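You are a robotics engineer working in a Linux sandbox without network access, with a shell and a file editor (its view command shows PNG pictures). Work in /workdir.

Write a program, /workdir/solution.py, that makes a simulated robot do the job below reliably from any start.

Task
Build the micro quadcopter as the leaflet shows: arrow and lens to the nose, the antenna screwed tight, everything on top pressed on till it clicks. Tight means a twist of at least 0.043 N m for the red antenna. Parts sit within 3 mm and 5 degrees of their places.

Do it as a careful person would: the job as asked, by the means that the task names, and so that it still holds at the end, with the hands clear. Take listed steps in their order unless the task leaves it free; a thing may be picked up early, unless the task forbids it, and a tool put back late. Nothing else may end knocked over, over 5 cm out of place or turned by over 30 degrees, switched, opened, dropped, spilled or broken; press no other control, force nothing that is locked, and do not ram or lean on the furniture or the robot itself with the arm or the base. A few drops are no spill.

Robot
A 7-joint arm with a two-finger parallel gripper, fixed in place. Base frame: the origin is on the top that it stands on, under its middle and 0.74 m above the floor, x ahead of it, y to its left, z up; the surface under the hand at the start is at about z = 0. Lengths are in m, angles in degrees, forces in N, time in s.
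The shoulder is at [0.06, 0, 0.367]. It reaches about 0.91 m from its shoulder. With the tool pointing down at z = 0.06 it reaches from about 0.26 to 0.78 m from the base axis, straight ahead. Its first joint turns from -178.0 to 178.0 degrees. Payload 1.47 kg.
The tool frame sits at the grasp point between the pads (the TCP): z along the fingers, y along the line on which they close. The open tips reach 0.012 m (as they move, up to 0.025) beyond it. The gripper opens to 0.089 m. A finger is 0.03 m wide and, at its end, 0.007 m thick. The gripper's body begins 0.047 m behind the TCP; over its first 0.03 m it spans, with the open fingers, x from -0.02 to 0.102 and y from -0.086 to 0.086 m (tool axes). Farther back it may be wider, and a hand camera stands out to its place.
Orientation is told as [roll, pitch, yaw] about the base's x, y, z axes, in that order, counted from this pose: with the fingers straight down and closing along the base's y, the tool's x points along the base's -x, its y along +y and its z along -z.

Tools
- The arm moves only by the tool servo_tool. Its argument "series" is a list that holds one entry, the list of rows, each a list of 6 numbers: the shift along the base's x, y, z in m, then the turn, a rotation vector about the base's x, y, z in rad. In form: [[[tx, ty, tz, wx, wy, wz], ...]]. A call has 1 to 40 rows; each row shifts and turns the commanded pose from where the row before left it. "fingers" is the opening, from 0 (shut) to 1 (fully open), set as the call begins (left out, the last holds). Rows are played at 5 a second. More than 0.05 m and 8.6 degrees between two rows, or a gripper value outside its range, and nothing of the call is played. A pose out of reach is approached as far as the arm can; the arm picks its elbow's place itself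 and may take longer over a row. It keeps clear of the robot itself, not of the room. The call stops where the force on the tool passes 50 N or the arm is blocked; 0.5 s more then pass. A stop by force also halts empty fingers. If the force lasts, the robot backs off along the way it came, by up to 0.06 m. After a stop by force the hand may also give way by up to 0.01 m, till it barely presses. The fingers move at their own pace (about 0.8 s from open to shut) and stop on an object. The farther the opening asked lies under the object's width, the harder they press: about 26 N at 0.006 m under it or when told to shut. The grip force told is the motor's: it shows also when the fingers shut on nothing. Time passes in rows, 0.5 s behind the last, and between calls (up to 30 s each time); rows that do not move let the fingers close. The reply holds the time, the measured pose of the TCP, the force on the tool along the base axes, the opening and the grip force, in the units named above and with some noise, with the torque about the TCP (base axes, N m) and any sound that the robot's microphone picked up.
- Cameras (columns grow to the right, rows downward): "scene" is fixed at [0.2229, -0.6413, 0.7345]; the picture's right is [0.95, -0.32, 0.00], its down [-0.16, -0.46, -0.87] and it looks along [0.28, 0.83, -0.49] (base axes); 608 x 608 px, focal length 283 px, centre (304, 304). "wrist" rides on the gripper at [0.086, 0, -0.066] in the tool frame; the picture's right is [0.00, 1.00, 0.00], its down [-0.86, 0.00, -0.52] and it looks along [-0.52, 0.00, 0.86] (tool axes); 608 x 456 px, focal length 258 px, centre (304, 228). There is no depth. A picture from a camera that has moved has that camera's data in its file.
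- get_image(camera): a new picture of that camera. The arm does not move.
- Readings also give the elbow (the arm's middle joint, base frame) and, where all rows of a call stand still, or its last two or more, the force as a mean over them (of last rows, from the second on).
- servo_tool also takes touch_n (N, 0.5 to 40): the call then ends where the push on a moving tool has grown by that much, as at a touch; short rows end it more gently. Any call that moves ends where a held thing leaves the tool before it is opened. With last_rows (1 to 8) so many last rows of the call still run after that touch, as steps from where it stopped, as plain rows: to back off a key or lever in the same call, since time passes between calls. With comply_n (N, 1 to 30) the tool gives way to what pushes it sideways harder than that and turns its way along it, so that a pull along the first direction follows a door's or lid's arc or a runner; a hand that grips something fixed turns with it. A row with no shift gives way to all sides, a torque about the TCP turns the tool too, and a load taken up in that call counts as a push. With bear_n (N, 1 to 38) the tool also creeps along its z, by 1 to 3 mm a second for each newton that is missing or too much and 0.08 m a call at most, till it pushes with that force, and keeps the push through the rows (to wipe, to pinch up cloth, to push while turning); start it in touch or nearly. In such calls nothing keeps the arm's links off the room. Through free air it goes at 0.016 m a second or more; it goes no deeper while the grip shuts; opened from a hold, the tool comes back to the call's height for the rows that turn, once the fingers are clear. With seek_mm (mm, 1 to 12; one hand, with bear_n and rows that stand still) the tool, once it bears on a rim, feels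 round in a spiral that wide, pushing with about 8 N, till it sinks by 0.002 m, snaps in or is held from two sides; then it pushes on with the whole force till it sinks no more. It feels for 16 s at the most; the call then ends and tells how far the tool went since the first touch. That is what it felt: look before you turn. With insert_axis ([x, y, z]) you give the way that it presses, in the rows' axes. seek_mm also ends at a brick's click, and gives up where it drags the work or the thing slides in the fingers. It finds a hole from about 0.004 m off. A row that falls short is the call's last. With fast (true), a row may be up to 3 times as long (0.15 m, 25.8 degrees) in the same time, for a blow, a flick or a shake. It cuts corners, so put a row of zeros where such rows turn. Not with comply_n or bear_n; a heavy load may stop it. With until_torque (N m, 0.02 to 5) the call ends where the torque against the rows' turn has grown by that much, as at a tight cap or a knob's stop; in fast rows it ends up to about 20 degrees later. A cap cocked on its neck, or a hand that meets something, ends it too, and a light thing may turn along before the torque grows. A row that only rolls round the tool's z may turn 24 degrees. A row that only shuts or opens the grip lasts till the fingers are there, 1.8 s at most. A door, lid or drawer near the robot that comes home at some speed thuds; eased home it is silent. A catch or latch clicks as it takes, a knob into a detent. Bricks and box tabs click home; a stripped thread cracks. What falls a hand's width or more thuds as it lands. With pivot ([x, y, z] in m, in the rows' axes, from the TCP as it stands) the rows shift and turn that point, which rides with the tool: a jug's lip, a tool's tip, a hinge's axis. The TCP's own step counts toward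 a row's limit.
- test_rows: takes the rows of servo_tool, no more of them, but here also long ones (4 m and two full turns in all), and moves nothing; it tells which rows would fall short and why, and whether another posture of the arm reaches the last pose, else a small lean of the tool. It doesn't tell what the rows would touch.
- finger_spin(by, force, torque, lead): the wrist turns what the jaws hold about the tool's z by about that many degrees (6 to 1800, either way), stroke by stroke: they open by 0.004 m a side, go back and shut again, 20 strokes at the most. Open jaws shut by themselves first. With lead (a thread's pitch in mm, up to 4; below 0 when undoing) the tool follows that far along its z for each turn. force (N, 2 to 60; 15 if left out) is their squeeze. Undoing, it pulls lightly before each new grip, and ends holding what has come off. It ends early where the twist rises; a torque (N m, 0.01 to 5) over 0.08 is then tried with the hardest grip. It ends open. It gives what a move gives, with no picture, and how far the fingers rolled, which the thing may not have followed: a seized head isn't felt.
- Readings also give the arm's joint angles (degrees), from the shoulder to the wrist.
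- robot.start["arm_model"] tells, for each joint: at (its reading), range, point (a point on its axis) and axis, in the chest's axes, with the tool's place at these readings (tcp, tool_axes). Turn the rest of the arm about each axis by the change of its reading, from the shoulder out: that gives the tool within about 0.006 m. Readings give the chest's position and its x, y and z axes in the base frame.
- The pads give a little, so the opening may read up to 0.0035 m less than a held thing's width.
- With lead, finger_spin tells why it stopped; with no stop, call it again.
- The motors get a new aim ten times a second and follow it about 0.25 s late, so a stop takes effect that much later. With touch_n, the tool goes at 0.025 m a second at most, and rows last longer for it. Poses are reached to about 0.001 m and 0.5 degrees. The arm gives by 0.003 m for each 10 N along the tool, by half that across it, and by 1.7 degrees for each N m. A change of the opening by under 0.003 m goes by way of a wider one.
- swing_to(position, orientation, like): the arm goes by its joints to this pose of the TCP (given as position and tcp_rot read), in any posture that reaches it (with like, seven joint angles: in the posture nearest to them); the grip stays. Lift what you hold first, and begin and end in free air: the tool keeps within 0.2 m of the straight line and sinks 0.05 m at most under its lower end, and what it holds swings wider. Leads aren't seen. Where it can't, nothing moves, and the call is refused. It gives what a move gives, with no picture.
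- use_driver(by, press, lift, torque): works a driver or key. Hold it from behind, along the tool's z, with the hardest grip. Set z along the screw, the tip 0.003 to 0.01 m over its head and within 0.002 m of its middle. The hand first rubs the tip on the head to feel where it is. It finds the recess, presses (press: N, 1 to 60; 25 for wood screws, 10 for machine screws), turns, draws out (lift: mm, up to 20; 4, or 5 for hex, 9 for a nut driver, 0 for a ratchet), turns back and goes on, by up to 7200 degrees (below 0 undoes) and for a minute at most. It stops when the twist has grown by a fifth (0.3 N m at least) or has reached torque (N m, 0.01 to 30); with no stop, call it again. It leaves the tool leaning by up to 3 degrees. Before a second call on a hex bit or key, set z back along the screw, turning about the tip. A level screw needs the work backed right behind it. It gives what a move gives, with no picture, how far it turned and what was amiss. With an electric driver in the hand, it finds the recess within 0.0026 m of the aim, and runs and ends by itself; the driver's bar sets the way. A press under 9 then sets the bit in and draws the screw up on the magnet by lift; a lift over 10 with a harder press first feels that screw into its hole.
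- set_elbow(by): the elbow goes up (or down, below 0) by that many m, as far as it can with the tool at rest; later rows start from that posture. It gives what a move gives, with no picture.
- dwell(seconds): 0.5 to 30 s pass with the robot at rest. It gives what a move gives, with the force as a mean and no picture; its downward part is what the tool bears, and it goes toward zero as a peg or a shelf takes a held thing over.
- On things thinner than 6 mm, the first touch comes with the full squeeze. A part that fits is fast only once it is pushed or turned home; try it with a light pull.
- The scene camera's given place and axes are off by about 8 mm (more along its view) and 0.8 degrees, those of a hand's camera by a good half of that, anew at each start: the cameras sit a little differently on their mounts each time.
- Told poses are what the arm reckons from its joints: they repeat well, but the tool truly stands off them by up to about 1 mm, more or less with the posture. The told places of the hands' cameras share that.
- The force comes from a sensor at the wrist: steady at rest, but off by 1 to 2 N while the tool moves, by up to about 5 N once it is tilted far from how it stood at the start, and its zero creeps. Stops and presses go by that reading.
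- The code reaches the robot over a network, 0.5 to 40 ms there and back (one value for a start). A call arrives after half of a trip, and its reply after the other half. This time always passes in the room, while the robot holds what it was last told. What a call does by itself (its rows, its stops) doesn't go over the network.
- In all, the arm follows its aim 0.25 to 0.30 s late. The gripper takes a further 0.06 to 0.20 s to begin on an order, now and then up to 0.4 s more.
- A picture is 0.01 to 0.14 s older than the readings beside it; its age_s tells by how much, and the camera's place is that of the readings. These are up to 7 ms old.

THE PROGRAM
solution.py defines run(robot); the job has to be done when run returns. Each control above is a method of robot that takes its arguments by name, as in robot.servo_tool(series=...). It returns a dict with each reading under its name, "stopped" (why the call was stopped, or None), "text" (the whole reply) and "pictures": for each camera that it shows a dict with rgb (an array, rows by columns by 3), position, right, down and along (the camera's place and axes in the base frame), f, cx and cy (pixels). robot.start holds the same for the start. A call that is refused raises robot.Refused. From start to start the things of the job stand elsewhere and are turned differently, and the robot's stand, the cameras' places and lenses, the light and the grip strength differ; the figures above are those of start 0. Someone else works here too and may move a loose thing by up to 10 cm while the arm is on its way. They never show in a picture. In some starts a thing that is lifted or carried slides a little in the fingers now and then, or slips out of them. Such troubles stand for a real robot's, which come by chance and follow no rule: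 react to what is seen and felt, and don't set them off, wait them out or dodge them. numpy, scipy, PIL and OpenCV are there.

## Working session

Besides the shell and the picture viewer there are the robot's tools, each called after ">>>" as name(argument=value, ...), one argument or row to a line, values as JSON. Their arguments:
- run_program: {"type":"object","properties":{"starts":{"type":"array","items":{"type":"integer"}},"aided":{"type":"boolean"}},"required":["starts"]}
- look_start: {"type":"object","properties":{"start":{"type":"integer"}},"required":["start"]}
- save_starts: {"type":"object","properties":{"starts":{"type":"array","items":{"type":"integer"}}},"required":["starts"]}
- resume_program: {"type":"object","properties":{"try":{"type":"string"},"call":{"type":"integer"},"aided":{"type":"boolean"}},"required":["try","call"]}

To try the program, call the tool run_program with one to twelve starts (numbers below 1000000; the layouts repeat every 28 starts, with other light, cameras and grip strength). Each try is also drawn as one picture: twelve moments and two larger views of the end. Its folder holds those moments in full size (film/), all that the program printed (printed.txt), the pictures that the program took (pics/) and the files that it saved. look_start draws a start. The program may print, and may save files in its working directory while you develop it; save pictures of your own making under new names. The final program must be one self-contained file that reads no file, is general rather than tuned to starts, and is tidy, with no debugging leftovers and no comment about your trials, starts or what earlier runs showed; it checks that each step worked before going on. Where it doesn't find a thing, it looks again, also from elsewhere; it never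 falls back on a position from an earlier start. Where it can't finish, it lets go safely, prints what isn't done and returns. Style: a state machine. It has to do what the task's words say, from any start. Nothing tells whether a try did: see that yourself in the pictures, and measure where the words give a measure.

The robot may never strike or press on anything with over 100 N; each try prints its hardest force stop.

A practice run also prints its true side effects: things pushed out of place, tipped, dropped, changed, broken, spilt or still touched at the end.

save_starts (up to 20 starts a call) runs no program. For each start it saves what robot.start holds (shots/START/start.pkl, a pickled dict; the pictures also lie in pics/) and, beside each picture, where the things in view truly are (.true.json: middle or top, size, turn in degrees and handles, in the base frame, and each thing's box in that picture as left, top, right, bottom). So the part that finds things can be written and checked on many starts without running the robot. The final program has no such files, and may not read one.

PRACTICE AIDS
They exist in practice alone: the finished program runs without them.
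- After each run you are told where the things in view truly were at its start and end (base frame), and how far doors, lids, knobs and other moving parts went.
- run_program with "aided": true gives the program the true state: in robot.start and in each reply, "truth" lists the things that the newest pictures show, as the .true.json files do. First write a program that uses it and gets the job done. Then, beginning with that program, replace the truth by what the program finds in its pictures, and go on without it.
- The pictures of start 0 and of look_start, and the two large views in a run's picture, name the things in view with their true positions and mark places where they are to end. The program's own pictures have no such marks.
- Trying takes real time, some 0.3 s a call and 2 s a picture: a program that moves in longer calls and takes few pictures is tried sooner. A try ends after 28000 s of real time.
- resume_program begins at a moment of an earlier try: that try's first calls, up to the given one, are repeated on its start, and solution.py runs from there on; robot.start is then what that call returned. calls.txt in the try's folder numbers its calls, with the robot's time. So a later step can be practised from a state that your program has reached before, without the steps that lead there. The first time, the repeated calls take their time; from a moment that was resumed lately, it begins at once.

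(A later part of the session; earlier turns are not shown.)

```bash
cd /workdir && cat src/g_room.py src/b_models.py
```

```text
# -------------------------------------------------------------------------------------------- room

BOARD_HALF, BOARD_TOP = np.array([.29, .14]), .018
NEST_HALF, NEST_TOP = np.array([.072, .069]), .026
LEAFLET_HALF, LEAFLET_HEIGHT = np.array([.21, .0965]), .265
ROBOT_BOXES = [((-.3, -.139, .066), (.146, .222, .104)), ((-.3, -.12, 0), (.11, .18, .1)),
               ((-.03, -.09, 0), (.15, .09, .45))]
CELL = .002
PLANE = grid(np.arange(-260, 260) * CELL, np.arange(-200, 130) * CELL, [0]).reshape(520, -1, 3)
STRIP = PLANE[90:-90, 165:225]


def find_board(views):
    """The frame's rough pose, from the blue board that it stands on. Its tail is put away from the robot."""
    cell, cells = .006, np.arange(-150, 151)
    floor = grid(cells * cell, cells * cell, [BOARD_TOP]).reshape(len(cells), -1, 3)
    evidence = np.zeros(floor.shape[:2], np.float32)
    for view in views:
        rgb = cv2.GaussianBlur(view.rgb, (0, 0), 1)
        blueness = (rgb[..., 1:].mean(2) - rgb[..., 0]) / (rgb.mean(2) + 20)
        ahead = transform(inverse(view.camera), floor)[..., 2] > .05
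        evidence += ahead * view.sample(view.project(floor), ramp(blueness, .04, .1) - ramp(-blueness, .12, .2) / 2)
    best, found = -np.inf, None
    for heading in turn(Z, np.arange(0, 180, 3)):
        local = abs(floor[90:-90, 90:-90] @ heading[:3, :3])[..., :2]
        beyond = (local - BOARD_HALF).max(-1)
        stencil = np.where(beyond < 0, 1. * (local.max(-1) > .06), -1. * (beyond < .03))
        response = cv2.filter2D(evidence, -1, stencil, borderType=cv2.BORDER_CONSTANT)
        if response.max() > best:
            best, found = response.max(), shift(floor.reshape(-1, 3)[response.argmax()]) @ heading
    facing = found[:3, 1] @ origin(found) > 0
    return found @ shift((NEST_TOP - BOARD_TOP) * Z) @ turn(Z, 0 if facing else 180)


class Room:
    """The jig, the leaflet, the build as far as it has come, and the parts that lie about."""

    def __init__(self, frame):
        self.frame = self.jig = frame
        self.leaflet = frame @ shift((0, .27, -NEST_TOP))
        self.frame_shape = Shape(frame_shape())
        self.jig_shape = Shape(jig_shape())
        self.built, self.loose, self.dismissed = [], [], []

    def ground(self, points, widen=0.):
        """Distance from the table, the board and the floor of the nest."""
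        local = transform(inverse(self.jig), points)
        slabs = [box_distance(local, (*(-half - widen), -1), (*(half + widen), top - NEST_TOP))
                 for half, top in ((BOARD_HALF, BOARD_TOP), (NEST_HALF, NEST_TOP))]
        return np.minimum.reduce([points[..., 2], *slabs])

    def ground_height(self, points):
        local = abs(transform(inverse(self.jig), points))[..., :2]
        return np.select([(local < NEST_HALF).all(-1), (local < BOARD_HALF).all(-1)], [NEST_TOP, BOARD_TOP], 0)

    def backdrop(self, points):
        """Distance from the leaflet and the wall behind it."""
        x, y, z = np.moveaxis(abs(transform(inverse(self.leaflet), points)), -1, 0)
        slope = .94 * (y - LEAFLET_HALF[1] * (1 - z / LEAFLET_HEIGHT))
        leaflet = np.maximum(np.maximum(x - LEAFLET_HALF[0], z - LEAFLET_HEIGHT), slope) - .006
        return np.minimum(leaflet, .32 - transform(inverse(self.jig), points)[..., 1])

    def furniture(self, points):
        """Distance from the backdrop and the robot's own stand."""
        return np.minimum.reduce([self.backdrop(points), *[box_distance(points, *box) for box in ROBOT_BOXES]])

    def clearance(self, points):
        return np.minimum(self.ground(points, 1.5 * MM), self.furniture(points))

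    def bodies(self, but=None):
        """The frame and the parts, seated or loose, as (shape, pose)."""
        parts = [(item.kind.shape, item.pose) for item in self.built + self.loose if item is not but]
        return [(self.frame_shape, self.frame), *parts]

    def build(self):
        """The frame and the seated parts, as (shape, pose)."""
        return self.bodies()[:1 + len(self.built)]

    def move_frame(self, frame):
        for item in self.built:
            item.pose = frame @ inverse(self.frame) @ item.pose
        self.frame = frame

    def obstacles(self, but=None):
        """Points on everything small. A row: place, and the gap to keep from it."""
        gaps = [MM, MM] + [MM if item in self.built else 2 * MM if item.near else 6 * MM
                           for item in self.built + self.loose if item is not but]
        return np.vstack([np.c_[transform(at, shape.cloud), np.full(len(shape.cloud), gap)]
                          for (shape, at), gap in zip([(self.jig_shape, self.jig)] + self.bodies(but), gaps)])

    def perch(self, turned=0):
        """A pose of the tool high over the frame, its camera's side turned from pointing away from the robot."""
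        centre = origin(self.frame)
        return shift([*centre[:2], .34]) @ turn(Z, azimuth(centre) + 180 + turned) @ FINGERS_DOWN

    def in_sight(self, eye, point):
        return self.furniture(np.linspace(eye, point, 30)[:-1]).min() > -.004

    def find_frame(self, view):
        """Fits the frame near where it is thought to be; returns how well it matched."""
        self.frame, score = locate(self.frame_shape, Sight(view), self.frame, FLAT)
        self.jig = self.frame
        return score

    def fit_frame(self, near, wide):
        """Fits the frame, either way round, and the camera's mount. Returns the mount and the worst near match."""
        sights = [Sight(view) for view in near + wide if view.shows(origin(self.frame)[None])[0]]
        self.jig, mount = calibrate(self.frame_shape, sights, self.frame)
        for view in near + wide:
            view.mount = mount
        fits = [(frame, min(agreement(self.frame_shape, [Sight(view)], frame[None], True)[0] for view in near))
                for frame in self.jig @ turn(Z, [0, 180])]
        self.frame, score = best_fit(fits)
        return mount, score

    def find_leaflet(self, views):
        """Fits the leaflet's face by the paper along its foot and its sides."""
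        def border(inset):
            x, up = LEAFLET_HALF[0] - inset, np.linspace(.05, .6, 20)
            face = np.vstack([grid(np.linspace(-x, x, 60), [inset / LEAFLET_HEIGHT]), grid([-x, x], up)])
            return np.c_[face[:, 0], LEAFLET_HALF[1] * (face[:, 1] - 1), LEAFLET_HEIGHT * face[:, 1]]

        papers = [likeness(view.rgb, COLOURS.index('white')) for view in views]
        self.leaflet = self.jig @ shift((0, .27, -NEST_TOP))
        for size, inset in ((.012, .01), (.003, .005)):
            trials = size * grid(np.arange(-12, 13), np.arange(-4, 5), [0])
            poses = (self.leaflet @ shift(trials)[:, None] @ turn(Z, np.arange(-4, 5) * size * 200)).reshape(-1, 4, 4)
            score = 0
            for view, paper in zip(views, papers):
                inner, outer = (view.project(transform(poses, border(side * inset))) for side in (1, -1))
                shown = view.sample(inner, view.free) * view.sample(outer, view.free)
                score += (shown * (view.sample(inner, paper) - view.sample(outer, paper))).sum(1)
            self.leaflet = poses[score.argmax()]

    def blobs(self, kind, view):
        """Yields the points of a plane over the ground, with how far each is amid a patch of the kind's colour."""
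        patch = kind.shape.patch(kind.colour)
        size = np.clip(.75 * np.sqrt(patch[:, :2].var(0).sum()), .006, .016) / CELL
        floor = transform(self.jig, PLANE)
        floor[..., 2] = self.ground_height(floor)
        for height in {.01, max(.01, patch[:, 2].mean().round(2))}:
            pixels = view.project(floor + height * Z)
            colour = likeness(view.sample(pixels), COLOURS.index(kind.colour)) ** 2 * view.sample(pixels, view.free)
            _, labels, boxes, _ = cv2.connectedComponentsWithStats(np.uint8(colour > .3))
            broad = (boxes[:, 2:4].max(1) * CELL > 2.6 * kind.shape.radius + .01)[labels] & (labels > 0)
            colour *= np.where(cv2.dilate(np.uint8(broad), np.ones((7, 7))), .15, 1)
            yield floor + height * Z, cv2.GaussianBlur(colour, (0, 0), size) - cv2.GaussianBlur(colour, (0, 0), 2.5 * size)

    def rings(self, kind, view):
        """Yields the points of planes, with how far each is the centre of a bright rim like the kind's.

        The planes are those of a rim over the table, over the board, and leaning on each edge of the board.
        """
        off_rim = norm(grid(*[np.arange(-20, 21) * CELL] * 2), axis=1).reshape(41, 41) - kind.rim
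        sharp, soft = (np.exp(-.5 * (off_rim / width) ** 2) for width in (.002, .007))
        ridges = ramp(cv2.morphologyEx(view.rgb.mean(2), cv2.MORPH_TOPHAT, np.ones((7, 7))), 4, 25)
        ridges = cv2.GaussianBlur(ridges * likeness(view.rgb, COLOURS.index(kind.colour)) * view.free, (0, 0), .8)
        board = self.jig @ shift((BOARD_TOP - NEST_TOP) * Z)
        slopes = [(board @ turn(Z, 90 * side) @ shift(-BOARD_HALF[1 - side % 2] * Y) @ turn(X, 27), STRIP)
                  for side in range(4)]
        for base, plane in [(board @ shift(-BOARD_TOP * Z), PLANE), (board, PLANE), *slopes]:
            points = transform(base, plane + kind.shape.corners[:, 2].max() * Z)
            flat = view.sample(view.project(points), ridges)
            yield points, 3 * (cv2.filter2D(flat, -1, sharp / sharp.sum() - soft / soft.sum()) - .1)

    def spots(self, kind, views):
        """Places where a picture may show a part of this kind, the likeliest first."""
        found = []
        for view in views:
            for points, strength in chain(self.rings(kind, view) if kind.rim else (), self.blobs(kind, view)):
                strength *= np.where(self.on_build(points), .3, 1)
                strength *= ramp(view.camera[2, 3] / norm(points - origin(view.camera), axis=-1), .45, .7)
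                peaks = (strength >= cv2.dilate(strength, np.ones((11, 11)))) & (strength > .015)
                found += [spot for spot in zip(strength[peaks], points[peaks])
                          if self.in_sight(origin(view.camera), spot[1])]
        return [point for _, point in sorted(found, key=lambda spot: -spot[0])]

    def on_build(self, points):
        return (abs(transform(inverse(self.frame), points))[..., :2] < (.085, .08)).all(-1)

    def implausible(self, shape, poses):
        """A penalty for poses that sink into the ground or float above it; on the build a part may lie higher."""
        gap = self.ground(transform(poses, shape.cloud[::3])).min(-1)
        return .15 * ramp(np.where(self.on_build(origin(poses @ shift(shape.middle))), -gap, abs(gap)), .001, .005)

    def unfounded(self, shape, at):
        """A penalty for a pose over the build that sinks into it or rests on nothing."""
        cloud = transform(at, shape.cloud)
        if not self.on_build(cloud.mean(0)[None])[0]:
            return 0
        solid = [(self.jig_shape, self.jig)] + self.build()
        gaps = np.min([self.ground(cloud)] + [body.distance(transform(inverse(p), cloud)) for body, p in solid], 0)
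        return .25 * max(ramp(gaps.min(), .002, .005), ramp((gaps < -MM).mean(), .02, .06))

    def laid_flat(self, kind, rough):
        """The pose in which the part would lie flat on the ground, if rough is near one."""
        ups = np.array(kind.rests) @ rough[:3, :3].T
        up, centre = ups[ups[:, 2].argmax()], origin(rough @ shift(kind.shape.middle))
        flat = shift(centre) @ align(up, Z) @ shift(-centre) @ rough
        points = transform(flat, kind.shape.corners)
        gap = (points[:, 2] - self.ground_height(points)).min()
        return shift(-gap * Z) @ flat if angle_between(up, Z) < 13 and abs(gap) < .006 else None

    def settle(self, kind, sights, fit):
        """Lays a fitted part flat unless that matches the pictures clearly worse."""
        flat = self.laid_flat(kind, fit[0])
        if flat is not None:
            flat, score = polish(kind.shape, sights, flat, FLAT)
            if score > fit[1] - .04:
                return flat, score
        return fit

    def sights(self, views, point, but=None):
        """The views that show this point, the nearest first."""
        hiding = [(shape, at) for shape, at in self.bodies(but) if norm(origin(at) - point) < .12]
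        views = [v for v in views if v.shows(point[None])[0] and self.in_sight(origin(v.camera), point)]
        return [Sight(v, hiding=hiding) for v in sorted(views, key=lambda v: norm(origin(v.camera) - point))]

    def lying_at(self, kind, point):
        """The poses in which a part may lie flat on the ground under point."""
        spins = turn(Z, np.arange(0, 360 / kind.symmetry, 30))
        poses = np.concatenate([spins @ align(rest, Z) for rest in kind.rests]) @ shift(-kind.shape.middle)
        heights = self.ground_height(point) - transform(poses, kind.shape.corners)[..., 2].min(1)
        return shift(point * (1, 1, 0) + np.outer(heights, Z)) @ poses

    def identify(self, kind, sights, point, earlier=()):
        """How a part of this kind may lie near point, perhaps as it did earlier: (pose, score), the best first."""
        if not sights:
            return [(shift(point), 0)]
        likely = np.array([*self.lying_at(kind, point), *earlier])
        fits = search(kind, sights, point, likely, partial(self.implausible, kind.shape))
        top = max(score for _, score in fits)
        fits = [self.settle(kind, sights, fit) if fit[1] > max(top - .15, .2) else fit for fit in fits]
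        fits = read_label(kind.shape, sights, [(p, score - self.unfounded(kind.shape, p)) for p, score in fits])
        fits.sort(key=lambda fit: -fit[1])
        penalty = .35 * blending(kind.shape, kind.colour, sights, fits[0][0])
        return [(fitted, score - penalty) for fitted, score in fits]

    def doubt(self, item):
        """A penalty for a part seen from afar: in an odd attitude, in the furniture, or where there was none."""
        upright = (np.array(item.kind.rests) @ item.pose[:3, :3].T)[:, 2].max()
        mistakes = sum(other.kind is item.kind and norm(other.centre - item.centre) < .03 for other in self.dismissed)
        return .15 * ((upright < .75) + mistakes) + (self.furniture(item.centre[None])[0] < -.004)

    def discover(self, kind, count, views):
        """Adds parts of this kind that the views show to the loose ones, until count are known."""
        apart_by = max(kind.shape.radius * .9, .02)
        known = [item.centre for item in self.loose if item.kind is kind]
        missing, found = count - len(known), []
        known += [item.centre for item in self.built if item.kind is kind]
        tried, limit = list(known), len(known) + len(self.dismissed) + 2 * count + 6
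        for point in self.spots(kind, views) if missing > 0 else []:
            sights = self.sights(views, point)[:2]
            if not sights or any(norm((point - other)[:2]) < apart_by for other in tried):
                continue
            item = Item(kind, *self.identify(kind, sights, point)[0], near=False)
            item.score -= self.doubt(item)
            tried.append(point)
            if item.score > MATCH - .1 and all(norm(item.centre - other) > apart_by / 2 for other in known):
                found.append(item)
                known.append(item.centre)
                tried.append(item.centre)
            if sum(item.score > MATCH + .1 for item in found) >= missing or len(tried) > limit + len(found):
                break
        self.loose += sorted(found, key=lambda item: -item.score)[:max(missing, 0)]

    def dismiss(self, item):
        self.loose.remove(item)
        self.dismissed.append(item)

    def refresh(self, views, target):
        """Measures the parts around target anew. Drops those that are gone, and returns their kinds."""
        gone = set()
        for item in [i for i in self.loose if i is not target and norm(i.centre - target.centre) < .12]:
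            sights = self.sights(views, item.centre, item)
            if len(sights) < 2:
                continue
            fit = self.settle(item.kind, sights, polish(item.kind.shape, sights, item.pose, reaches=(4, 2.5, 1.5)))
            if fit[1] < MATCH + .15:
                fit = self.identify(item.kind, sights, item.centre, [item.pose])[0]
            if fit[1] > MATCH - .1:
                (item.pose, item.score), item.near = fit, True
            else:
                self.loose.remove(item)
                gone.add(item.kind)
        return gone

    def confirm(self, item, view, earlier):
        """Whether a last picture shows the part where it was measured. If so, it adds to the measurement."""
        shape, hiding = item.kind.shape, self.bodies(but=item)[1:]
        if view.shows(item.cloud).mean() < .3:
            return True
        fitted, score = polish(shape, [Sight(view, hiding=hiding)], item.pose, (.001, .001, .0005, .01, .01, .03))
        if score < MATCH - .1 or apart(fitted @ shift(shape.middle), item.pose @ shift(shape.middle))[0] > .003:
            return False
        sights = [Sight(v, hiding=hiding) for v in (view, *earlier)]
        item.pose = self.settle(item.kind, sights, polish(shape, sights, item.pose))[0]
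        return True

    def on_seat(self, item, views, clicked):
        """Whether the pictures show the part at its pose, which is its seat. A click makes up for a poor sight."""
        sights = [Sight(view, hiding=self.bodies(but=item)) for view in views]
        fitted, score = polish(item.kind.shape, sights, item.pose, (.0005, .0005, .003, .02, .02, .05), (4, 3, 2, 1.5))
        off, turned = apart(fitted, item.pose)
        return score > MATCH - .15 * clicked and off < (.004 if clicked else .002) and turned < 5 + 3 * clicked


# ------------------------------------------------------------------------------------------ models
# A part's origin is the middle of its underside. The frame's nose is at -y, its tail at +y.

MOTORS = grid([-50, 50], [-42, 42])


def jig_shape():
    """The rim of the frame's nest, and the pin on the board."""
    return painted('black', *mirrored(box(63.5, 68, -65, 65, 0, 8)), *mirrored(box(-68, 68, 60.5, 65, 0, 8), Y),
                   cylinder(4, -8, 0, (-123, 112)))


def frame_shape(zp=11.1, tp=2.5, zg=17.4, zm=25.3, bx=17.9, by=30.4, tx=11.9, ty=58, cx=11.1, cl=10.2, cy=-46.4, cw=1.2, cz=15.8, aw=3.7, ax=8, ay=12.2, rp=10.3, rm=6.7, sy=47, sr=3, sz=22.1, hr=3.9, hz=17.5, rs=1.2, zs=32.2):
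    solids = painted('black', plate(bx, by, 5, zp - tp, zp), plate(tx, ty, 4, zp - tp, zp))
    for motor in MOTORS:
        root = np.sign(motor) * (ax, ay)
        side = unit(motor - root)[::-1] * (aw, -aw)
        arm = prism([root + side, root - side, motor - side, motor + side], zp - tp, zp)
        solids += painted('black', arm, cylinder(rp, zp - tp, zp, motor), cylinder(rm, 0, zg, motor))
        solids += painted('yellow', cylinder(rm, zg, zm, motor))
        solids += painted('white', cylinder(rs, zm, zs, motor, 6),
                          cylinder(.8, zp, 20.6, np.sign(motor) * 12.75, 6))
    walls = mirrored(box(cx - cw, cx, -cl, cl, zp, cz)) + mirrored(box(-cx, cx, cl - cw, cl, zp, cz), Y)
    solids += painted('red', *[wall + cy * Y for wall in walls])
    solids += painted('white', *mirrored(cylinder(2, zp, 24, (0, 24.5), 8), Y))
    solids += painted('yellow', cylinder(sr, hz, sz, (0, sy), 12), cylinder(hr, zp, hz, (0, sy), 12))
    return solids


def controller_shape(h=16.3, z0=3, z1=5, g=12.8, gr=3, gz=7.3, c=7.9, cz=13.6, tb=6.5, ty=5.3, ta=7.5, k0=11.6, k1=15.8, ky=3.8, kz=7.9):
    grommets = [cylinder(gr, 0, gz, at, 12) for at in grid([-g, g], [-g, g])]
    arrow = prism([(-tb, ty), (tb, ty), (0, -ta)], cz, cz + .2)
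    return (painted('circuit', plate(h, h, 3, z0, z1)) + painted('blue', *grommets)
            + painted('black', box(-c, c, -c, c, z1, cz))
            + painted('white', arrow, *mirrored(box(k0, k1, -ky, ky, z1, kz))))


def camera_shape(h=9.3, hy=8.3, z=19.2, b=0.7, r=5.4, l=18.2, lz=12.3):
    lens = cylinder(r, -l, -hy, (0, lz))[:, [0, 2, 1]]
    return painted('blue', bevelled(h, hy, z, b)) + painted('black', lens)


def cover_shape(hx=19.2, hy=20.5, z0=17.8, z1=19.5, tx=10.9, ty=31.4, s0=17.8, sy=19.8, sz=4.1, r=4.4, py=24.6, r0=9.2, r1=10.9, ry=20, rz=25.2, e0=29.8, e1=31.4, ex=5.7, ez=23.2):
    return painted('yellow', box(-hx, hx, -hy, hy, z0, z1), box(-tx, tx, -ty, ty, z0, z1),
                   *mirrored(box(s0, hx, -sy, sy, sz, z0)), *mirrored(box(r0, r1, -ry, ry, z1, rz)),
                   *mirrored(cylinder(r, 0, z0, (0, py), 12), Y), *mirrored(box(-ex, ex, e0, e1, z1, ez), Y))


def battery_shape(hx=8.3, hy=28.6, z=19.2, b=1.3, lx=5.4, l0=-13, l1=22.8):
    return painted('purple', bevelled(hx, hy, z, b)) + painted('label', box(-lx, lx, l0, l1, z, z + .1))


def antenna_shape(r=8.7, z0=41.1, z1=59.2, b=0.9, sr=1.6, nr=5, nz=8.5, cr=3.6, cz=11):
    return (painted('red', lathe([(r - b, z0), (r, z0 + b), (r, z1 - b), (r - b, z1)]))
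            + painted('black', cylinder(sr, cz, z0, sides=8))
            + painted('yellow', cylinder(nr, 0, nz, sides=12), cylinder(cr, nz, cz, sides=12)))


def duct_shape(r1=29, r0=26.8, z=21.8, h0=7.8, h1=10.6, hz=5.8, sw=1.3, sz=2.4):
    spokes = transform(turn(Z, [0, 120, 240]), box(-sw, sw, h1 - .5, r0 + .5, 0, sz))
    return painted('shaded', *tube(r0, r1, 0, z, 24), *tube(h0, h1, 0, hz, 12), *spokes)


def propeller_shape(colour='orange', hand=1, r=5.7, z=12.5, z1=11.2, r1=3.9, bc=15, bl=9.6, bw=4.8, bz=3.6, pitch=23):
    blade = transform(turn(X, hand * pitch), prism(circle(1, 16) * (bl, bw), -.3, .3)) + (bc, 0, bz)
    return (painted(colour, lathe([(r, 0), (r, z1), (r1, z)]), blade, blade * (-1, -1, 1))
            + painted('black', cylinder(1.8, -.1, 0, sides=8)))
```

```bash
cd /workdir && cat src/h_planner.py; cat dev/lg.py; cat tr.sh
```

```text
# ----------------------------------------------------------------------------------------- planner

SHOULDER = np.array([.06, 0, .367])
MOST_LEAN, MOST_SLANT, STANDOFF, RELEASE = 67, 42, .04, .007
DETOURS = [(0, 0, 0), (.025, 0, 0), (.05, 0, 0), (.05, 0, .5), (.08, 0, 0), (.08, 0, .7), (.05, .4, 0), (.12, 0, 0),
           (.12, 0, 1), (.12, .5, 1), (.2, .5, 1), (.3, .8, 1)]
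SKEWS = [turn(axis, degrees) for axis in (X, Z) for degrees in (20, -20)]


class Setback(Exception):
    """Something went wrong that a fresh try may put right."""


def azimuth(points):
    return np.degrees(np.arctan2(points[..., 1], points[..., 0] - SHOULDER[0]))


def lean(tools):
    return angle_between(tools[..., :3, 2], -Z)


def yaw(tools):
    twist = tools @ FINGERS_DOWN
    return np.degrees(np.arctan2(twist[..., 1, 0] - twist[..., 0, 1], twist[..., 0, 0] + twist[..., 1, 1]))


def heading(tools):
    """How far the camera's side of the hand is turned from pointing away from the robot."""
    return (yaw(tools) - azimuth(origin(tools))) % 360 - 180


def strain(tools):
    return .6 * (lean(tools) / 40) ** 2 + .4 * (heading(tools) / 110) ** 2


def blend(a, b, shares, uprightness):
    """Attitudes between those of two tool poses, which never turn the wrist through its stop."""
    ends = np.array([a, b])
    yaws = heading(ends) + 180 + azimuth(origin(ends))
    leans = Rotation.from_matrix((ends @ FINGERS_DOWN @ turn(Z, -yaws))[:, :3, :3]).as_rotvec()
    weights = np.c_[1 - shares, shares]
    leaning = Rotation.from_rotvec((1 - uprightness[:, None]) * weights @ leans)
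    return pose(leaning.as_matrix()) @ turn(Z, weights @ yaws) @ FINGERS_DOWN


def slant_cost(kind, grips, _width):
    """For each grip, the cost of holding the hand aslant while the part is upright."""
    slant = lean(grips)
    return np.where(slant < (1 if kind.joint is Joint.THREAD else MOST_SLANT), (slant / 30) ** 2, np.inf)


def ways_down(kind, grips, width, most_tilt=180):
    """For each grip, the best way to put the part down: its cost, the tool's direction that is then up, and
    the part's direction that is up once it lies.

    Where the hand keeps a part from lying flat, it is let go on an edge from which it falls the right way.
    """
    corners, tips = kind.shape.corners[ConvexHull(kind.shape.corners).vertices], np.arange(0, 75, 5)
    costs, ups, rests = np.full(len(grips), np.inf), np.zeros((len(grips), 3)), np.zeros((len(grips), 3))
    for rest, sense in product([r for r in kind.rests if angle_between(r, Z) <= most_tilt], (1, -1)):
        flat = rest @ grips[:, :3, :3]
        k = np.nonzero(abs(flat[:, 1]) < .45)[0]
        up = flat[k] @ turn(Y, sense * tips)[:, :3, :3]
        own_up = np.einsum('nij,tnj->tni', grips[k, :3, :3], up)
        lowest = (own_up @ corners.T).min(-1)
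        rising = np.diff(kind.balance * own_up[..., 2] - lowest, axis=0, append=-np.inf) > 0
        falls_right = np.logical_and.accumulate(rising) | (tips == 0)[:, None]
        room = (up @ hand(width)[0].corners.T).min(-1) + (own_up * origin(grips[k])).sum(-1) - lowest
        leaning = angle_between(-up, Z)
        cost = angle_between(rest, Z) / 12 + tips[:, None] / 20 + (leaning / 50) ** 2 + 4 * ramp(-room, -.001, .015)
        cost[~falls_right | (leaning > MOST_LEAN) | (room < (0 if kind.joint is Joint.THREAD else -.015))] = np.inf
        best = cost.argmin(0), np.arange(len(k))
        better = cost[best] < costs[k]
        costs[k[better]], ups[k[better]], rests[k[better]] = cost[best][better], up[best][better], rest
    return costs, ups, rests


def moving_cost(kind, grips, width):
    """For each grip, the cost of putting the part down elsewhere, if need be just as it hangs."""
    return np.minimum(ways_down(kind, grips, width)[0], 20)


@dataclass
class Grip:
    tool: np.ndarray      # in the part's frame, as the fingers begin to close
    held: np.ndarray      # the same, if they turn the part square
    width: float
    opening: float
    way: np.ndarray       # from the grip to where the hand waits
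    direct: bool = False  # whether the part can go to its seat in this grip

    @property
    def askew(self):
        return apart(self.tool, self.held)[1] > 1


class Planner:
    """Chooses poses and ways for the hand in the room as it is now, apart from the part being handled."""

    def __init__(self, arm, room, handled=None):
        self.arm, self.room, self.handled = arm, room, handled
        self.obstacles = room.obstacles(but=handled)
        self.tree = KDTree(self.obstacles[:, :3])

    def reachable(self, tools, passing=False):
        """Whether the arm takes each pose with ease and with room for its wrist and forearm.

        In passing it may come nearer to its stops, and is left to keep clear of its own stand.
        """
        joints, easy = self.arm.kinematics.solve(tools, Kinematics.PASSING if passing else Kinematics.EASY)
        easy &= abs(joints[:, 6] + heading(tools)) < 150
        _, points, axes = self.arm.kinematics.forward(joints)
        elbow, wrist, flange = points[:, 3], points[:, 5], points[:, 6]
        balls = np.stack([wrist + .03 * axes[:, 5], wrist - .03 * axes[:, 5], flange, flange - .07 * axes[:, 6],
                          .75 * wrist + .25 * elbow, (wrist + elbow) / 2], 1)
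        gaps = [self.room.ground(balls), (self.room.backdrop if passing else self.room.furniture)(balls),
                self.tree.query(balls, distance_upper_bound=.06)[0]]
        return easy & (np.min(gaps, (0, 2)) > .054)

    @staticmethod
    def misses(shape, at, obstacles, margin):
        local = transform(inverse(at), obstacles[:, :3])
        near = ((local > shape.corners.min(0) - .015) & (local < shape.corners.max(0) + .015)).all(1)
        return not near.any() or (shape.distance(local[near]) - obstacles[near, 3]).min() > margin

    def clear(self, tool, opening, margin=0.):
        shape, points = hand(opening)
        return (self.room.clearance(transform(tool, points)).min() > margin + .7 * MM
                and self.misses(shape, tool, self.obstacles, margin))

    def way_out(self, tool, opening, part):
        """A short straight way by which the open hand can come to a part or leave it, or None."""
        closing, cloud = tool[:3, 1], part.cloud
        up, own = unit(Z - closing[2] * closing), np.c_[cloud, np.full(len(cloud), MM)]
        for way in STANDOFF * np.array([up, -tool[:3, 2], *turn(closing, [35, -35])[:, :3, :3] @ up]):
            poses = shift(np.outer([0, .2, .5, 1], way)) @ tool
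            if (all(self.clear(p, opening) and self.misses(hand(opening)[0], p, own, 0) for p in poses)
                    and self.room.furniture(cloud + way).min() > 2 * MM):
                return way
        return None

    def seat_for(self, step, grip, width, margin=0.):
        """Of the seats that are alike, one that the hand can take the part to, and the way out; or None."""
        if lean(grip) > (4 if step.kind.joint is Joint.THREAD else MOST_SLANT + 5):
            return None
        seats = self.room.frame @ step.seats
        for seat in seats[np.argsort(strain(seats @ grip))[:3]]:
            tools = shift(np.outer([0, .008, .018, .03], Z)) @ seat @ grip
            if all(self.clear(tool, width, margin) for tool in tools):
                way = self.way_out(shift(-margin * Z) @ tools[0], width + RELEASE, Item(step.kind, seat))
                if way is not None and self.reachable(tools[:1], passing=margin < 0)[0]:
                    return inverse(self.room.frame) @ seat, way
        return None

    def grips(self, item, extra_cost, failed=(), skews=(pose(),)):
        """Yields the grips that the hand can take on a part, the cheapest first."""
        options = []
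        for pinch, skew in product(item.kind.pinches, skews):
            tips = shift(fingertip(pinch.width) * Z)
            grips = pinch.tools @ tips @ skew @ inverse(tips)
            tools = item.pose @ grips
            k = np.nonzero(lean(tools) < MOST_LEAN)[0]
            k = k[self.room.clearance(transform(tools[k], hand(pinch.width)[0].corners)).min(1) > .7 * MM]
            costs = pinch.costs[k] + strain(tools[k]) + extra_cost(item.kind, pinch.tools[k], pinch.width)
            for other in failed if len(k) else []:
                costs += 1.5 * ramp(-apart(other, tools[k])[1], -45, -5)
            options += [(cost, grips[i], pinch.tools[i], pinch.width) for cost, i in zip(costs, k) if cost < np.inf]
        options.sort(key=lambda option: option[0])
        gaps = (.016, .011, .007) if len(skews) == 1 else (.026, .018)
        for first in range(0, len(options), 200):
            batch = options[first:first + 200]
            tools = item.pose @ np.array([option[1] for option in batch])
            for k in np.nonzero(self.reachable(tools))[0]:
                _, grip, held, width = batch[k]
                for opening in np.minimum(np.add(gaps, width), FULL_OPENING) if self.clear(tools[k], width) else ():
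                    way = self.way_out(tools[k], opening, item)
                    if way is not None and self.reachable(shift([way, 1.5 * way]) @ tools[k], passing=True).all():
                        yield Grip(grip, held, width, opening, way)
                        break

    def righting_grips(self, item, failed=()):
        """Yields the grips in which a part can be put down upright, or at least nearer to that."""
        most_tilt = max(angle_between(item.pose[:3, 2], Z) - 45, 0)
        return self.grips(item, lambda *grips: ways_down(*grips, most_tilt)[0], failed)

    def grip_for(self, step, failed):
        """A grip that takes the handled part to the step's seat, else one to put it down better; or None."""
        item = self.handled
        for grip in islice(self.grips(item, slant_cost, failed), 150) if step else ():
            if self.seat_for(step, grip.tool, grip.width):
                return replace(grip, direct=True)
        return next(chain(self.righting_grips(item, failed), self.grips(item, moving_cost, failed),
                          self.grips(item, moving_cost, failed, SKEWS)), None)

    def free_spots(self):
        """Open places on the board or in front of it, at an easy reach and off its edges, the best first."""
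        local = np.vstack([grid(np.arange(-.24, .25, .02), np.arange(-.1, .07, .02), [0]),
                           grid(np.arange(-.3, .31, .02), [-.185], [0])])
        local = local[abs(local[:, :2]).max(1) > .11]
        spots = transform(self.room.jig, local)
        spots[:, 2] = self.room.ground_height(spots)
        space = np.minimum(self.tree.query(spots)[0], self.room.furniture(spots + .07 * Z) - .03)
        reach = norm((spots - SHOULDER)[:, :2], axis=1)
        inset = (BOARD_HALF - abs(local[:, :2])).min(1)
        merit = np.minimum(space, .085) - .15 * np.maximum(abs(reach - .5) - .06, 0) + .02 * ramp(inset, .02, .08)
        order = np.argsort(-merit)
        return spots[order][space[order] > .04]

    def rests(self, grip, width):
        """Yields tool poses for putting the handled part down in the open, the way out, and how it then lies."""
        kind = self.handled.kind
        (cost,), (up,), (rest,) = ways_down(kind, grip[None], width)
        attitude = align(up, Z) if cost < np.inf else FINGERS_DOWN
        part = attitude @ inverse(grip)
        hands = np.vstack([hand(opening)[0].corners for opening in (width, width + 2 * RELEASE)])
        lowest = min(transform(part, kind.shape.corners)[:, 2].min(), transform(attitude, hands)[:, 2].min() - MM)
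        centred = shift([*-origin(part @ shift(kind.shape.middle))[:2], -lowest]) @ attitude
        lying = (align(part[:3, :3] @ rest, Z) if cost < np.inf else pose()) @ pose(part[:3, :3])
        lying = lying @ shift(-kind.shape.middle)
        lying = shift(-transform(lying, kind.shape.corners)[:, 2].min() * Z) @ lying
        for spot in self.free_spots()[:40]:
            places = shift(spot) @ turn(Z, np.arange(0, 360, 20))
            places = places[self.reachable(places @ centred)]
            for place in places[np.argsort(strain(places @ centred))]:
                way = self.way_out(place @ centred, width + 2 * RELEASE, Item(kind, place @ centred @ inverse(grip)))
                if way is not None:
                    yield place @ centred, way, Item(kind, place @ lying)

    def rest_for(self, grip, width):
        """The tool's pose for putting the handled part down so that it can be righted, and the way out."""
        first = None
        for tool, way, lying in islice(self.rests(grip, width), 0, 120, 3):
            if lying.pose[2, 2] > .9 or len(list(islice(self.righting_grips(lying), 4))) == 4:
                return tool, way
            first = first or (tool, way)
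        if first is None:
            raise Setback(f'no room to put the {self.handled.kind.name} down')
        return first

    def viewpoints(self, target, distance, earlier):
        """Yields tool poses that put target in the middle of the picture, unlike the earlier views."""
        mount = self.arm.mount
        outward = np.cross(unit((target - SHOULDER) * (1, 1, 0)), Z)
        attitudes = turn(outward, [0, 20, 35, -20])[:, None] @ turn(Z, np.arange(0, 360, 15)) @ FINGERS_DOWN
        tools = shift(target) @ attitudes.reshape(-1, 4, 4) @ shift(-origin(mount @ shift(distance * Z)))
        eyes = origin(tools @ mount)
        costs = strain(tools) + 2 * ramp(angle_between(eyes - target, Z), 35, 60)
        costs += .002 * abs(heading(tools) - heading(self.arm.tool))
        unlike = [angle_between(eyes - target, origin(view.camera) - target) for view in earlier]
        costs += 2 * ramp(np.min(unlike, axis=0, initial=55), 55, 10)
        marks = target + .012 * directions(8) * (1, 1, .3)
        for shape, at in self.room.bodies(but=self.handled)[1:] if self.handled else []:
            if norm(origin(at) - target) < .1:
                costs += [3 * (shape.cast(eye, transform(inverse(at), marks) - eye)[1] < 1).mean()
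                          for eye in transform(inverse(at), eyes)]
        order = np.argsort(costs)
        for k in order[self.reachable(tools[order])]:
            if self.room.in_sight(eyes[k], target) and self.clear(tools[k], FULL_OPENING, .008):
                yield tools[k]

    def detour(self, start, goal, lift, inward, righting):
        """Poses that lead up, across and down, with the gap to keep at each.

        The way rises by lift, bends toward the frame by the share inward, and rights the hand by that share.
        """
        low = max(start[2, 3], goal[2, 3])
        a, b, middle = (np.r_[origin(p)[:2], max(low, min(low + lift, .36))] for p in (start, goal, self.room.frame))
        a, b = (p + .06 * inward * unit(middle - p) for p in (a, b))
        via = (a + b) / 2 * (1 - inward) + middle * inward
        turning = abs(heading(goal) - heading(start)) + abs(azimuth(b) - azimuth(a)) + lean(goal) + lean(start)
        across = 2 + 2 * int(max((norm(via - a) + norm(b - via)) / .036, turning / 8))
        up, down = (2 + 2 * int(norm(q - origin(p)) / .03) for p, q in ((start, a), (goal, b)))
        stages = np.cumsum([0, up, across // 2, across // 2, down])
        along = partial(np.interp, np.arange(stages[-1] + 1), stages)
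        points = np.transpose([along(axis) for axis in zip(origin(start), a, via, b, origin(goal))])
        poses = shift(points) @ blend(start, goal, along([0, 0, .5, 1, 1]), righting * along([0, 1, 1, 1, 0]))
        return poses, np.where(along([0, 1, 1, 1, 0]) < 1, -MM, .005)

    def route(self, goal, opening, hold=None):
        """A low way from the tool to goal that clears everything, also with a part held at hold; or None."""
        start = self.arm.tool
        for detour in DETOURS:
            poses, gaps = (column[1:] for column in self.detour(start, goal, *detour))
            if all(self.clear(p, opening, gap) and self.clears_part(p, hold, gap) for p, gap in zip(poses, gaps)):
                way = poses[1::2]
                if (self.reachable(way[1:], passing=True).all()
                        and not self.arm.objection(way[::-(len(way) // 30 + 1)][::-1])):
                    return list(way)
        return None

    def clears_part(self, tool, hold, margin):
        if hold is None:
            return True
        shape, at = self.handled.kind.shape, tool @ hold
        return (self.room.clearance(transform(at, shape.corners)).min() > margin
                and self.misses(shape, at, self.obstacles, margin))
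import sys,time,pickle,glob,re; sys.path.insert(0,'/workdir/dev')
import importlib, prog
from prog import *
from mont import montage
from off import overlay, text
from PIL import Image
exec(open('/workdir/dev/trace.py').read())
np.set_printoptions(precision=2,suppress=True,linewidth=160)
class Fake:
    Refused=type('Refused',(Exception,),{})
    def __init__(s,start): s.start=start
    def test_rows(s,**k): return {}
class Log:
    def __init__(s,name):
        s.dir=sorted(glob.glob(f'/workdir/runs/{name}'))[0]; s.e=[]
        with open(s.dir+'/log.pkl','rb') as f:
            while True:
                try: s.e.append(pickle.load(f))
                except EOFError: break
        s.start=s.e[0][1]
        s.v={e[1]:e for e in s.e if e[0]=='view'}
        s.states=[e for e in s.e if e[0]=='state']
        fs=sorted(glob.glob(s.dir+'/pics/*_wrist.png'),key=lambda f:int(f.split('/')[-1].split('_')[0]))
        s.files=dict(zip(list(s.v)[::-1],fs[::-1]))
    def rgb(s,n): return np.array(Image.open(s.files[n]).convert('RGB'))
    def view(s,n,mount=None):
        _,n,tool,op,m,gains,f,c=s.v[n]
        return View(dict(f=f,cx=c[0],cy=c[1],rgb=s.rgb(n)),tool,op,m if mount is None else mount,gains)
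    def views(s,a,b,mount=None): return [s.view(n,mount) for n in s.v if a<=n<=b]
    def state(s,n,name=None):
        return [e for e in s.states if e[2]<=n and (name is None or e[1]==name)][-1]
    def builder(s,n,name=None):
        e=s.state(n,name); b=Builder(Fake(s.start)); _restore(b,e[3]); T=e[3]['tool']
        b.arm.reading=dict(s.start,position=origin(T),tcp_rot=Rotation.from_matrix((T@FINGERS_DOWN)[:3,:3]).as_euler('xyz',degrees=True),grip_width=e[3]['opening'])
        return b
fmt=_fmt
def whole(v,bodies=(),scale=1,gamma=.75,label=None):
    im=cv2.resize((255*np.clip(v.rgb/255.,0,1)**gamma).astype(np.uint8),None,fx=scale,fy=scale,interpolation=cv2.INTER_CUBIC)
    for shape,T in bodies:
        o,_,local=Sight(v).features(shape,T[None],True); P=transform(local,o[...,:3])[0]
        for p in v.pixels(P[P[:,2]>.02])*scale: cv2.circle(im,(int(p[0]),int(p[1])),0,(255,0,255),-1)
    im=im[::-1,::-1].copy()
    return text(im,label) if label else im
def zoom(v,point,size=.12,out=400,bodies=(),gamma=.75,label=None):
    loc=transform(inverse(v.camera),np.array(point)[None])[0]; c=v.pixels(loc); w=size*v.focal/max(loc[2],.05); s=out/w
    A=np.array([[s,0,out/2-s*(c[0]-.5)],[0,s,out/2-s*(c[1]-.5)]])
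    im=cv2.warpAffine(v.rgb,A,(out,out),flags=cv2.INTER_CUBIC); im=(255*np.clip(im/255.,0,1)**gamma).astype(np.uint8)
    for shape,T in bodies:
        o,_,local=Sight(v).features(shape,T[None],True); P=transform(local,o[...,:3])[0]
        for p in (v.pixels(P[P[:,2]>.02])-c)*s+out/2: cv2.circle(im,(int(round(p[0])),int(round(p[1]))),1,(255,0,255),-1)
    im=im[::-1,::-1].copy()
    return text(im,label) if label else im
def flat(v,T,cx,cy,size,z=0,out=600,step=.01,gamma=.75):
    g=(np.arange(out)-out/2+.5)*size/out; Xg,Yg=np.meshgrid(g+cx,cy-g)
    P=transform(T,np.stack([Xg,Yg,Xg*0+z],-1)); im=v.sample(v.project(P),method=cv2.INTER_CUBIC)
    im=(255*np.clip(im/255.,0,1)**gamma).astype(np.uint8).copy()
    for x in np.arange(np.ceil((cx-size/2)/step),np.floor((cx+size/2)/step)+1)*step:
        for y in np.arange(np.ceil((cy-size/2)/step),np.floor((cy+size/2)/step)+1)*step:
            cv2.drawMarker(im,(int((x-cx)/size*out+out/2),int((cy-y)/size*out+out/2)),(255,0,255) if round(x/step)%5 or round(y/step)%5 else (0,255,0),cv2.MARKER_CROSS,3)
    return im
#!/bin/sh
# tr.sh RUN from to : compact trace
grep -v 'image$' runs/$1/trace.txt | sed -e 's/servo_tool //; s/stopped in row \([0-9]*\): the force on the tool changed by as much as was asked; the commanded pose now lies/touch r\1/; s/; the commanded pose is now the measured one//; s/ *{} */ /; s/, /,/g' -e "s/'//g" | awk -v a=$2 -v b=$3 '{ if (match($0,/#[0-9]+/)) n=substr($0,RSTART+1,RLENGTH-1)+0; if (n>=a && n<=b) print }' | cut -c1-${4:-200}
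```

```bash
cd /workdir && cat src/a_geometry.py | sed -n 1,312p
```

```text
"""Builds the micro quadcopter.

The wrist camera finds the frame and the parts by fitting solid models to its pictures. A planner
picks grips that clear the surroundings, and sets a part down to grip it anew where no single grip
takes it to its seat. A state machine takes the parts in the leaflet's order and checks every step.

Poses are 4x4 matrices. Lengths are in m and angles in degrees; only the models are drawn in mm.
"""
from contextlib import suppress
from dataclasses import dataclass, field, replace
from enum import Enum, auto
from functools import cached_property, lru_cache, partial
from itertools import chain, islice, product

import cv2
import numpy as np
from scipy.spatial import ConvexHull, KDTree
from scipy.spatial.transform import Rotation

cv2.setNumThreads(1)


# ---------------------------------------------------------------------------------------- geometry

MM = 0.001
X, Y, Z = np.eye(3)
norm = np.linalg.norm


def unit(v):
    v = np.asarray(v, float)
    return v / np.maximum(norm(v, axis=-1, keepdims=True), 1e-12)


def pose(rotation=np.eye(3), position=(0, 0, 0)):
    rotation, position = np.asarray(rotation), np.asarray(position)
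    result = np.zeros(np.broadcast_shapes(rotation.shape[:-2], position.shape[:-1]) + (4, 4))
    result[..., :3, :3], result[..., :3, 3], result[..., 3, 3] = rotation, position, 1
    return result


def shift(offset):
    return pose(position=offset)


def turn(axis, degrees):
    return pose(Rotation.from_rotvec(np.multiply.outer(np.radians(degrees), axis)).as_matrix())


def inverse(p):
    return np.linalg.inv(p)


def transform(p, points):
    return np.asarray(points) @ np.swapaxes(p[..., :3, :3], -1, -2) + p[..., None, :3, 3]


def origin(p):
    return p[..., :3, 3]


def difference(a, b):
    """The shift and the rotation vector (rad) that take pose a to pose b."""
    spin = Rotation.from_matrix(b[..., :3, :3] @ np.swapaxes(a[..., :3, :3], -1, -2))
    return np.concatenate([origin(b) - origin(a), spin.as_rotvec()], axis=-1)


def advance(p, step):
    """Undoes difference()."""
    spin = Rotation.from_rotvec(step[..., 3:]).as_matrix()
    return pose(spin @ p[..., :3, :3], origin(p) + step[..., :3])


def apart(a, b):
    step = difference(a, b)
    return norm(step[..., :3], axis=-1), np.degrees(norm(step[..., 3:], axis=-1))


def angle_between(a, b):
    return np.degrees(np.arccos(np.clip((unit(a) * unit(b)).sum(-1), -1, 1)))


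def align(a, b):
    """The smallest rotation that takes direction a to direction b."""
    axis = np.cross(a, b)
    if norm(axis) < 1e-9:
        axis = np.cross(a, [0.6, 0.8, 0] if abs(a[2]) > 0.5 else Z)
    return turn(unit(axis), angle_between(a, b))


def directions(count):
    """Unit vectors spread evenly over the sphere."""
    k = np.arange(count)
    height = 1 - (2 * k + 1) / count
    ring, around = np.sqrt(1 - height ** 2), k * np.pi * (3 - np.sqrt(5))
    return np.c_[ring * np.cos(around), ring * np.sin(around), height]


def grid(*axes):
    return np.stack(np.meshgrid(*axes, indexing='ij'), -1).reshape(-1, len(axes))


def ramp(value, low, high):
    return np.clip((value - low) / (high - low), 0, 1)


def box_distance(points, low, high):
    """Signed distance from points to an axis-parallel box."""
    beyond = np.maximum(np.asarray(low) - points, points - np.asarray(high))
    return norm(np.maximum(beyond, 0), axis=-1) + np.minimum(beyond.max(-1), 0)


# ----------------------------------------------------------------------------------------- colours

CHROMA = {'yellow': (.54, .54), 'orange': (.69, .24), 'red': (.69, 0), 'purple': (0, -.35),
          'blue': (-.36, -.29), 'green': (-.44, .34), 'circuit': (-.13, .19), 'white': (.05, .04),
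          'board': (-.14, 0), 'wood': (.29, .19)}
COLOURS = [*CHROMA, 'black', 'label', 'shaded']   # the last is white that takes a tint from around it
NOTHING = -1


@lru_cache
def colour_table():
    """For each colour and each coarse RGB value, how far that value is of this colour (0 to 1)."""
    rgb = grid(*[np.arange(2, 256, 4, dtype=np.float32)] * 3)
    red, green, blue = rgb.T
    level = rgb.max(1)
    chroma = np.c_[red - (green + blue) / 2, .866 * (green - blue)] / (level[:, None] + 10)
    table = []
    for name, own in CHROMA.items():
        share = np.ones(len(rgb))
        for rival, other in CHROMA.items():
            if rival != name and (name, rival) not in (('green', 'circuit'), ('blue', 'board')):
                way = np.subtract(own, other)
                share = np.minimum(share, (chroma - other) @ way / (way @ way))
        if name == 'blue':
            share = np.minimum(share, -chroma[:, 1] / .26)
        table.append(ramp(share, .1, .7) * (ramp(level, 35, 65) if name == 'white' else 1))
    warmth, cast = chroma[:, 0], abs(chroma[:, 1] - .04 - chroma[:, 0] / 2)
    shaded = ramp(warmth, -.1, -.03) * ramp(warmth, .28, .2) * ramp(cast, .14, .07) * ramp(level, 22, 38)
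    return np.array(table + [ramp(level, 85, 50), ramp(chroma[:, 1], -.13, -.04), shaded], np.float32)


def likeness(rgb, colour):
    index = np.clip(rgb, 0, 255).astype(np.int32) >> 2
    return colour_table()[colour, (index[..., 0] << 12) + (index[..., 1] << 6) + index[..., 2]]


# ------------------------------------------------------------------------------------------ solids

def prism(outline, z0, z1):
    return np.array([(x, y, z) for z in (z0, z1) for x, y in outline], float)


def box(x0, x1, y0, y1, z0, z1):
    return prism([(x0, y0), (x1, y0), (x1, y1), (x0, y1)], z0, z1)


def circle(radius, sides):
    around = np.arange(sides) * 2 * np.pi / sides
    return np.c_[np.cos(around), np.sin(around)] * radius * 2 / (1 + np.cos(np.pi / sides))


def lathe(profile, at=(0, 0), sides=16):
    return np.array([(x, y, z) for radius, z in profile for x, y in circle(radius, sides) + at])


def cylinder(radius, z0, z1, at=(0, 0), sides=16):
    return lathe([(radius, z0), (radius, z1)], at, sides)


def tube(inner, outer, z0, z1, sides):
    a, b = circle(inner, sides), circle(outer, sides)
    return [prism([a[k - 1], a[k], b[k - 1], b[k]], z0, z1) for k in range(sides)]


def plate(half_x, half_y, corner, z0, z1):
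    centres = grid([corner - half_x, half_x - corner], [corner - half_y, half_y - corner])
    return prism([c + p for c in centres for p in circle(corner, 12)], z0, z1)


def bevelled(half_x, half_y, height, bevel):
    return np.vstack([box(i - half_x, half_x - i, j - half_y, half_y - j, k, height - k)
                      for i, j, k in bevel * (1 - np.eye(3))])


def mirrored(solid, axis=X):
    return [solid, solid * (1 - 2 * axis)]


def painted(colour, *solids):
    return [(colour, solid) for solid in solids]


class Shape:
    """A body made of coloured convex solids, each given by its corners in mm."""
    SIGHTS = directions(150)
    SKETCH = 64

    def __init__(self, solids):
        self.colours = np.array([COLOURS.index(colour) for colour, _ in solids] + [NOTHING])
        self.hulls = [ConvexHull(corners * MM) for _, corners in solids]
        self.corners = np.vstack([hull.points[hull.vertices] for hull in self.hulls])
        self.middle = (self.corners.min(0) + self.corners.max(0)) / 2
        self.radius = norm(self.corners - self.middle, axis=1).max()
        faces = [hull.equations[np.unique(hull.equations.round(6), axis=0, return_index=True)[1]]
                 for hull in self.hulls]
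        self.planes = np.vstack(faces).astype(np.float32)
        self.first_plane = np.cumsum([0] + [len(f) for f in faces[:-1]])
        self.sketches = {}

    def distance(self, points):
        """A lower bound of each point's distance from the body, below zero inside it."""
        heights = self.planes[:, :3] @ points.T.astype(np.float32) + self.planes[:, 3:]
        return np.maximum.reduceat(heights, self.first_plane).min(0)

    def cast(self, eye, rays):
        """The solid that each ray meets first (-1 for none), and after how many ray lengths."""
        slope = rays.astype(np.float32) @ self.planes[:, :3].T
        height = (self.planes[:, :3] @ eye + self.planes[:, 3]).astype(np.float32)
        reach = -height / np.where(slope == 0, 1e-12, slope)
        enter = np.maximum.reduceat(np.where(slope < 0, reach, -1), self.first_plane, axis=1)
        leave = np.minimum.reduceat(np.where(slope < 0, np.inf, reach), self.first_plane, axis=1)
        enter = np.where((enter < leave) & (enter > 0), enter, np.inf)
        depth = enter.min(1)
        return np.where(np.isfinite(depth), enter.argmin(1), -1), depth

    @cached_property
    def edges(self):
        """Points along all edges, shuffled: place, direction, both face normals and the solid."""
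        rows, chance = [], np.random.default_rng(0)
        for index, hull in enumerate(self.hulls):
            face, corner = np.nonzero(hull.neighbors > np.arange(len(hull.simplices))[:, None])
            a, b = (hull.points[hull.simplices[face, (corner + k) % 3]] for k in (1, 2))
            left, right = hull.equations[face, :3], hull.equations[hull.neighbors[face, corner], :3]
            count = (norm(b - a, axis=1) / MM + chance.random(len(a))).astype(int)
            count[((left * right).sum(1) > .9999) | (self.colours[index] == COLOURS.index('label'))] = 0
            k = np.repeat(np.arange(len(a)), count)
            along = (np.arange(len(k)) - (np.cumsum(count) - count)[k] + .5) / count[k]
            rows.append(np.c_[a[k] + along[:, None] * (b - a)[k], unit(b - a)[k], left[k], right[k],
                              np.full(len(k), index)])
        rows = chance.permutation(np.vstack(rows))
        return (*np.split(rows[:, :12], 4, axis=1), rows[:, 12].astype(int))

    @cached_property
    def surface(self):
        """Points on the outer faces, shuffled: place, normal and the solid."""
        rows, chance = [], np.random.default_rng(0)
        for index, hull in enumerate(self.hulls):
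            a, b, c = np.swapaxes(hull.points[hull.simplices], 0, 1)
            area = norm(np.cross(b - a, c - a), axis=1)
            k = chance.choice(len(a), int(hull.area / (1.5 * MM) ** 2) + 1, p=area / area.sum())
            u, v = np.sort(chance.random((2, len(k), 1)), axis=0)
            rows.append(np.c_[a[k] * u + b[k] * (v - u) + c[k] * (1 - v), hull.equations[k, :3],
                              np.full(len(k), index)])
        rows = chance.permutation(np.vstack(rows))
        rows = rows[self.distance(rows[:, :3] + rows[:, 3:6] * .05 * MM) > 0]
        return rows[:, :3], rows[:, 3:6], rows[:, 6].astype(int)

    @cached_property
    def cloud(self):
        """Points that cover the body about 2.5 mm apart, to test it against other bodies."""
        points = np.vstack([self.corners, self.edges[0], self.surface[0]])
        return points[np.unique((points / (2.5 * MM)).round(), axis=0, return_index=True)[1]]

    def patch(self, colour):
        place, _, solid = self.surface
        return place[self.colours[solid] == COLOURS.index(colour)]

    def balanced(self, solids, count):
        """Picks among points on the given solids so that small patches of colour are not lost."""
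        colours = self.colours[solids]
        rank = np.zeros(len(colours))
        for colour in np.unique(colours):
            total = (colours == colour).sum()
            rank[colours == colour] = np.arange(total) / np.sqrt(total)
        return np.argsort(rank)[:count]

    def outline(self, eye, count):
        """Edges seen from eye. A row: place, normal across the sight, colours inside and outside."""
        place, direction, left, right, solid = self.edges
        rays = place - eye
        facing = ((left * rays).sum(1) < 0).astype(int) + ((right * rays).sum(1) < 0)
        crease = (facing == 2) & ((left * right).sum(1) < .3)
        k = np.nonzero(((facing == 1) | crease) & (abs((direction * unit(rays)).sum(1)) < .95))[0]
        k = k[self.balanced(solid[k], 3 * count)]
        normal = unit(np.cross(direction[k], rays[k]))
        normal *= np.where((normal * (left[k] + right[k])).sum(1) < 0, -1, 1)[:, None]
        probes = rays[k] + np.multiply.outer([-.15 * MM, -.7 * MM, .7 * MM], normal)
        hit, depth = (a.reshape(3, -1) for a in self.cast(eye, probes.reshape(-1, 3)))
        inside, outside = self.colours[solid[k]], self.colours[hit[2]]
        stepped = (depth[2] - 1) * norm(rays[k], axis=1) > 3 * MM
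        shown = np.where(crease[k], hit[2] == solid[k], (inside != outside) | stepped)
        shown &= (hit[0] == solid[k]) & (self.colours[hit[1]] == inside)
        return np.c_[place[k], normal, inside, outside][shown][:count]

    def patches(self, eye, count):
        """Surface seen from eye. A row: place and colour."""
        place, normal, solid = self.surface
        k = np.nonzero((normal * unit(eye - place)).sum(1) > np.modf(place.sum(1) * 1e5)[0] ** 2)[0]
        k = k[self.balanced(solid[k], 2 * count)]
        k = k[self.cast(eye, place[k] - eye)[0] == solid[k]][:count]
        return np.c_[place[k], self.colours[solid[k]]]

    def sketch(self, eyes):
        """Outlines and patches for many eyes at once, from the nearest of a fixed set of sights."""
        nearest = ((eyes - self.middle) @ self.SIGHTS.T).argmax(1)
        for k in set(nearest) - set(self.sketches):
            eye = self.middle + .18 * self.SIGHTS[k]
            self.sketches[k] = [np.resize(rows, (self.SKETCH, rows.shape[1])).astype(np.float32)
                                for rows in (self.outline(eye, self.SKETCH), self.patches(eye, self.SKETCH))]
        return [np.array(rows) for rows in zip(*[self.sketches[k] for k in nearest])]
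```

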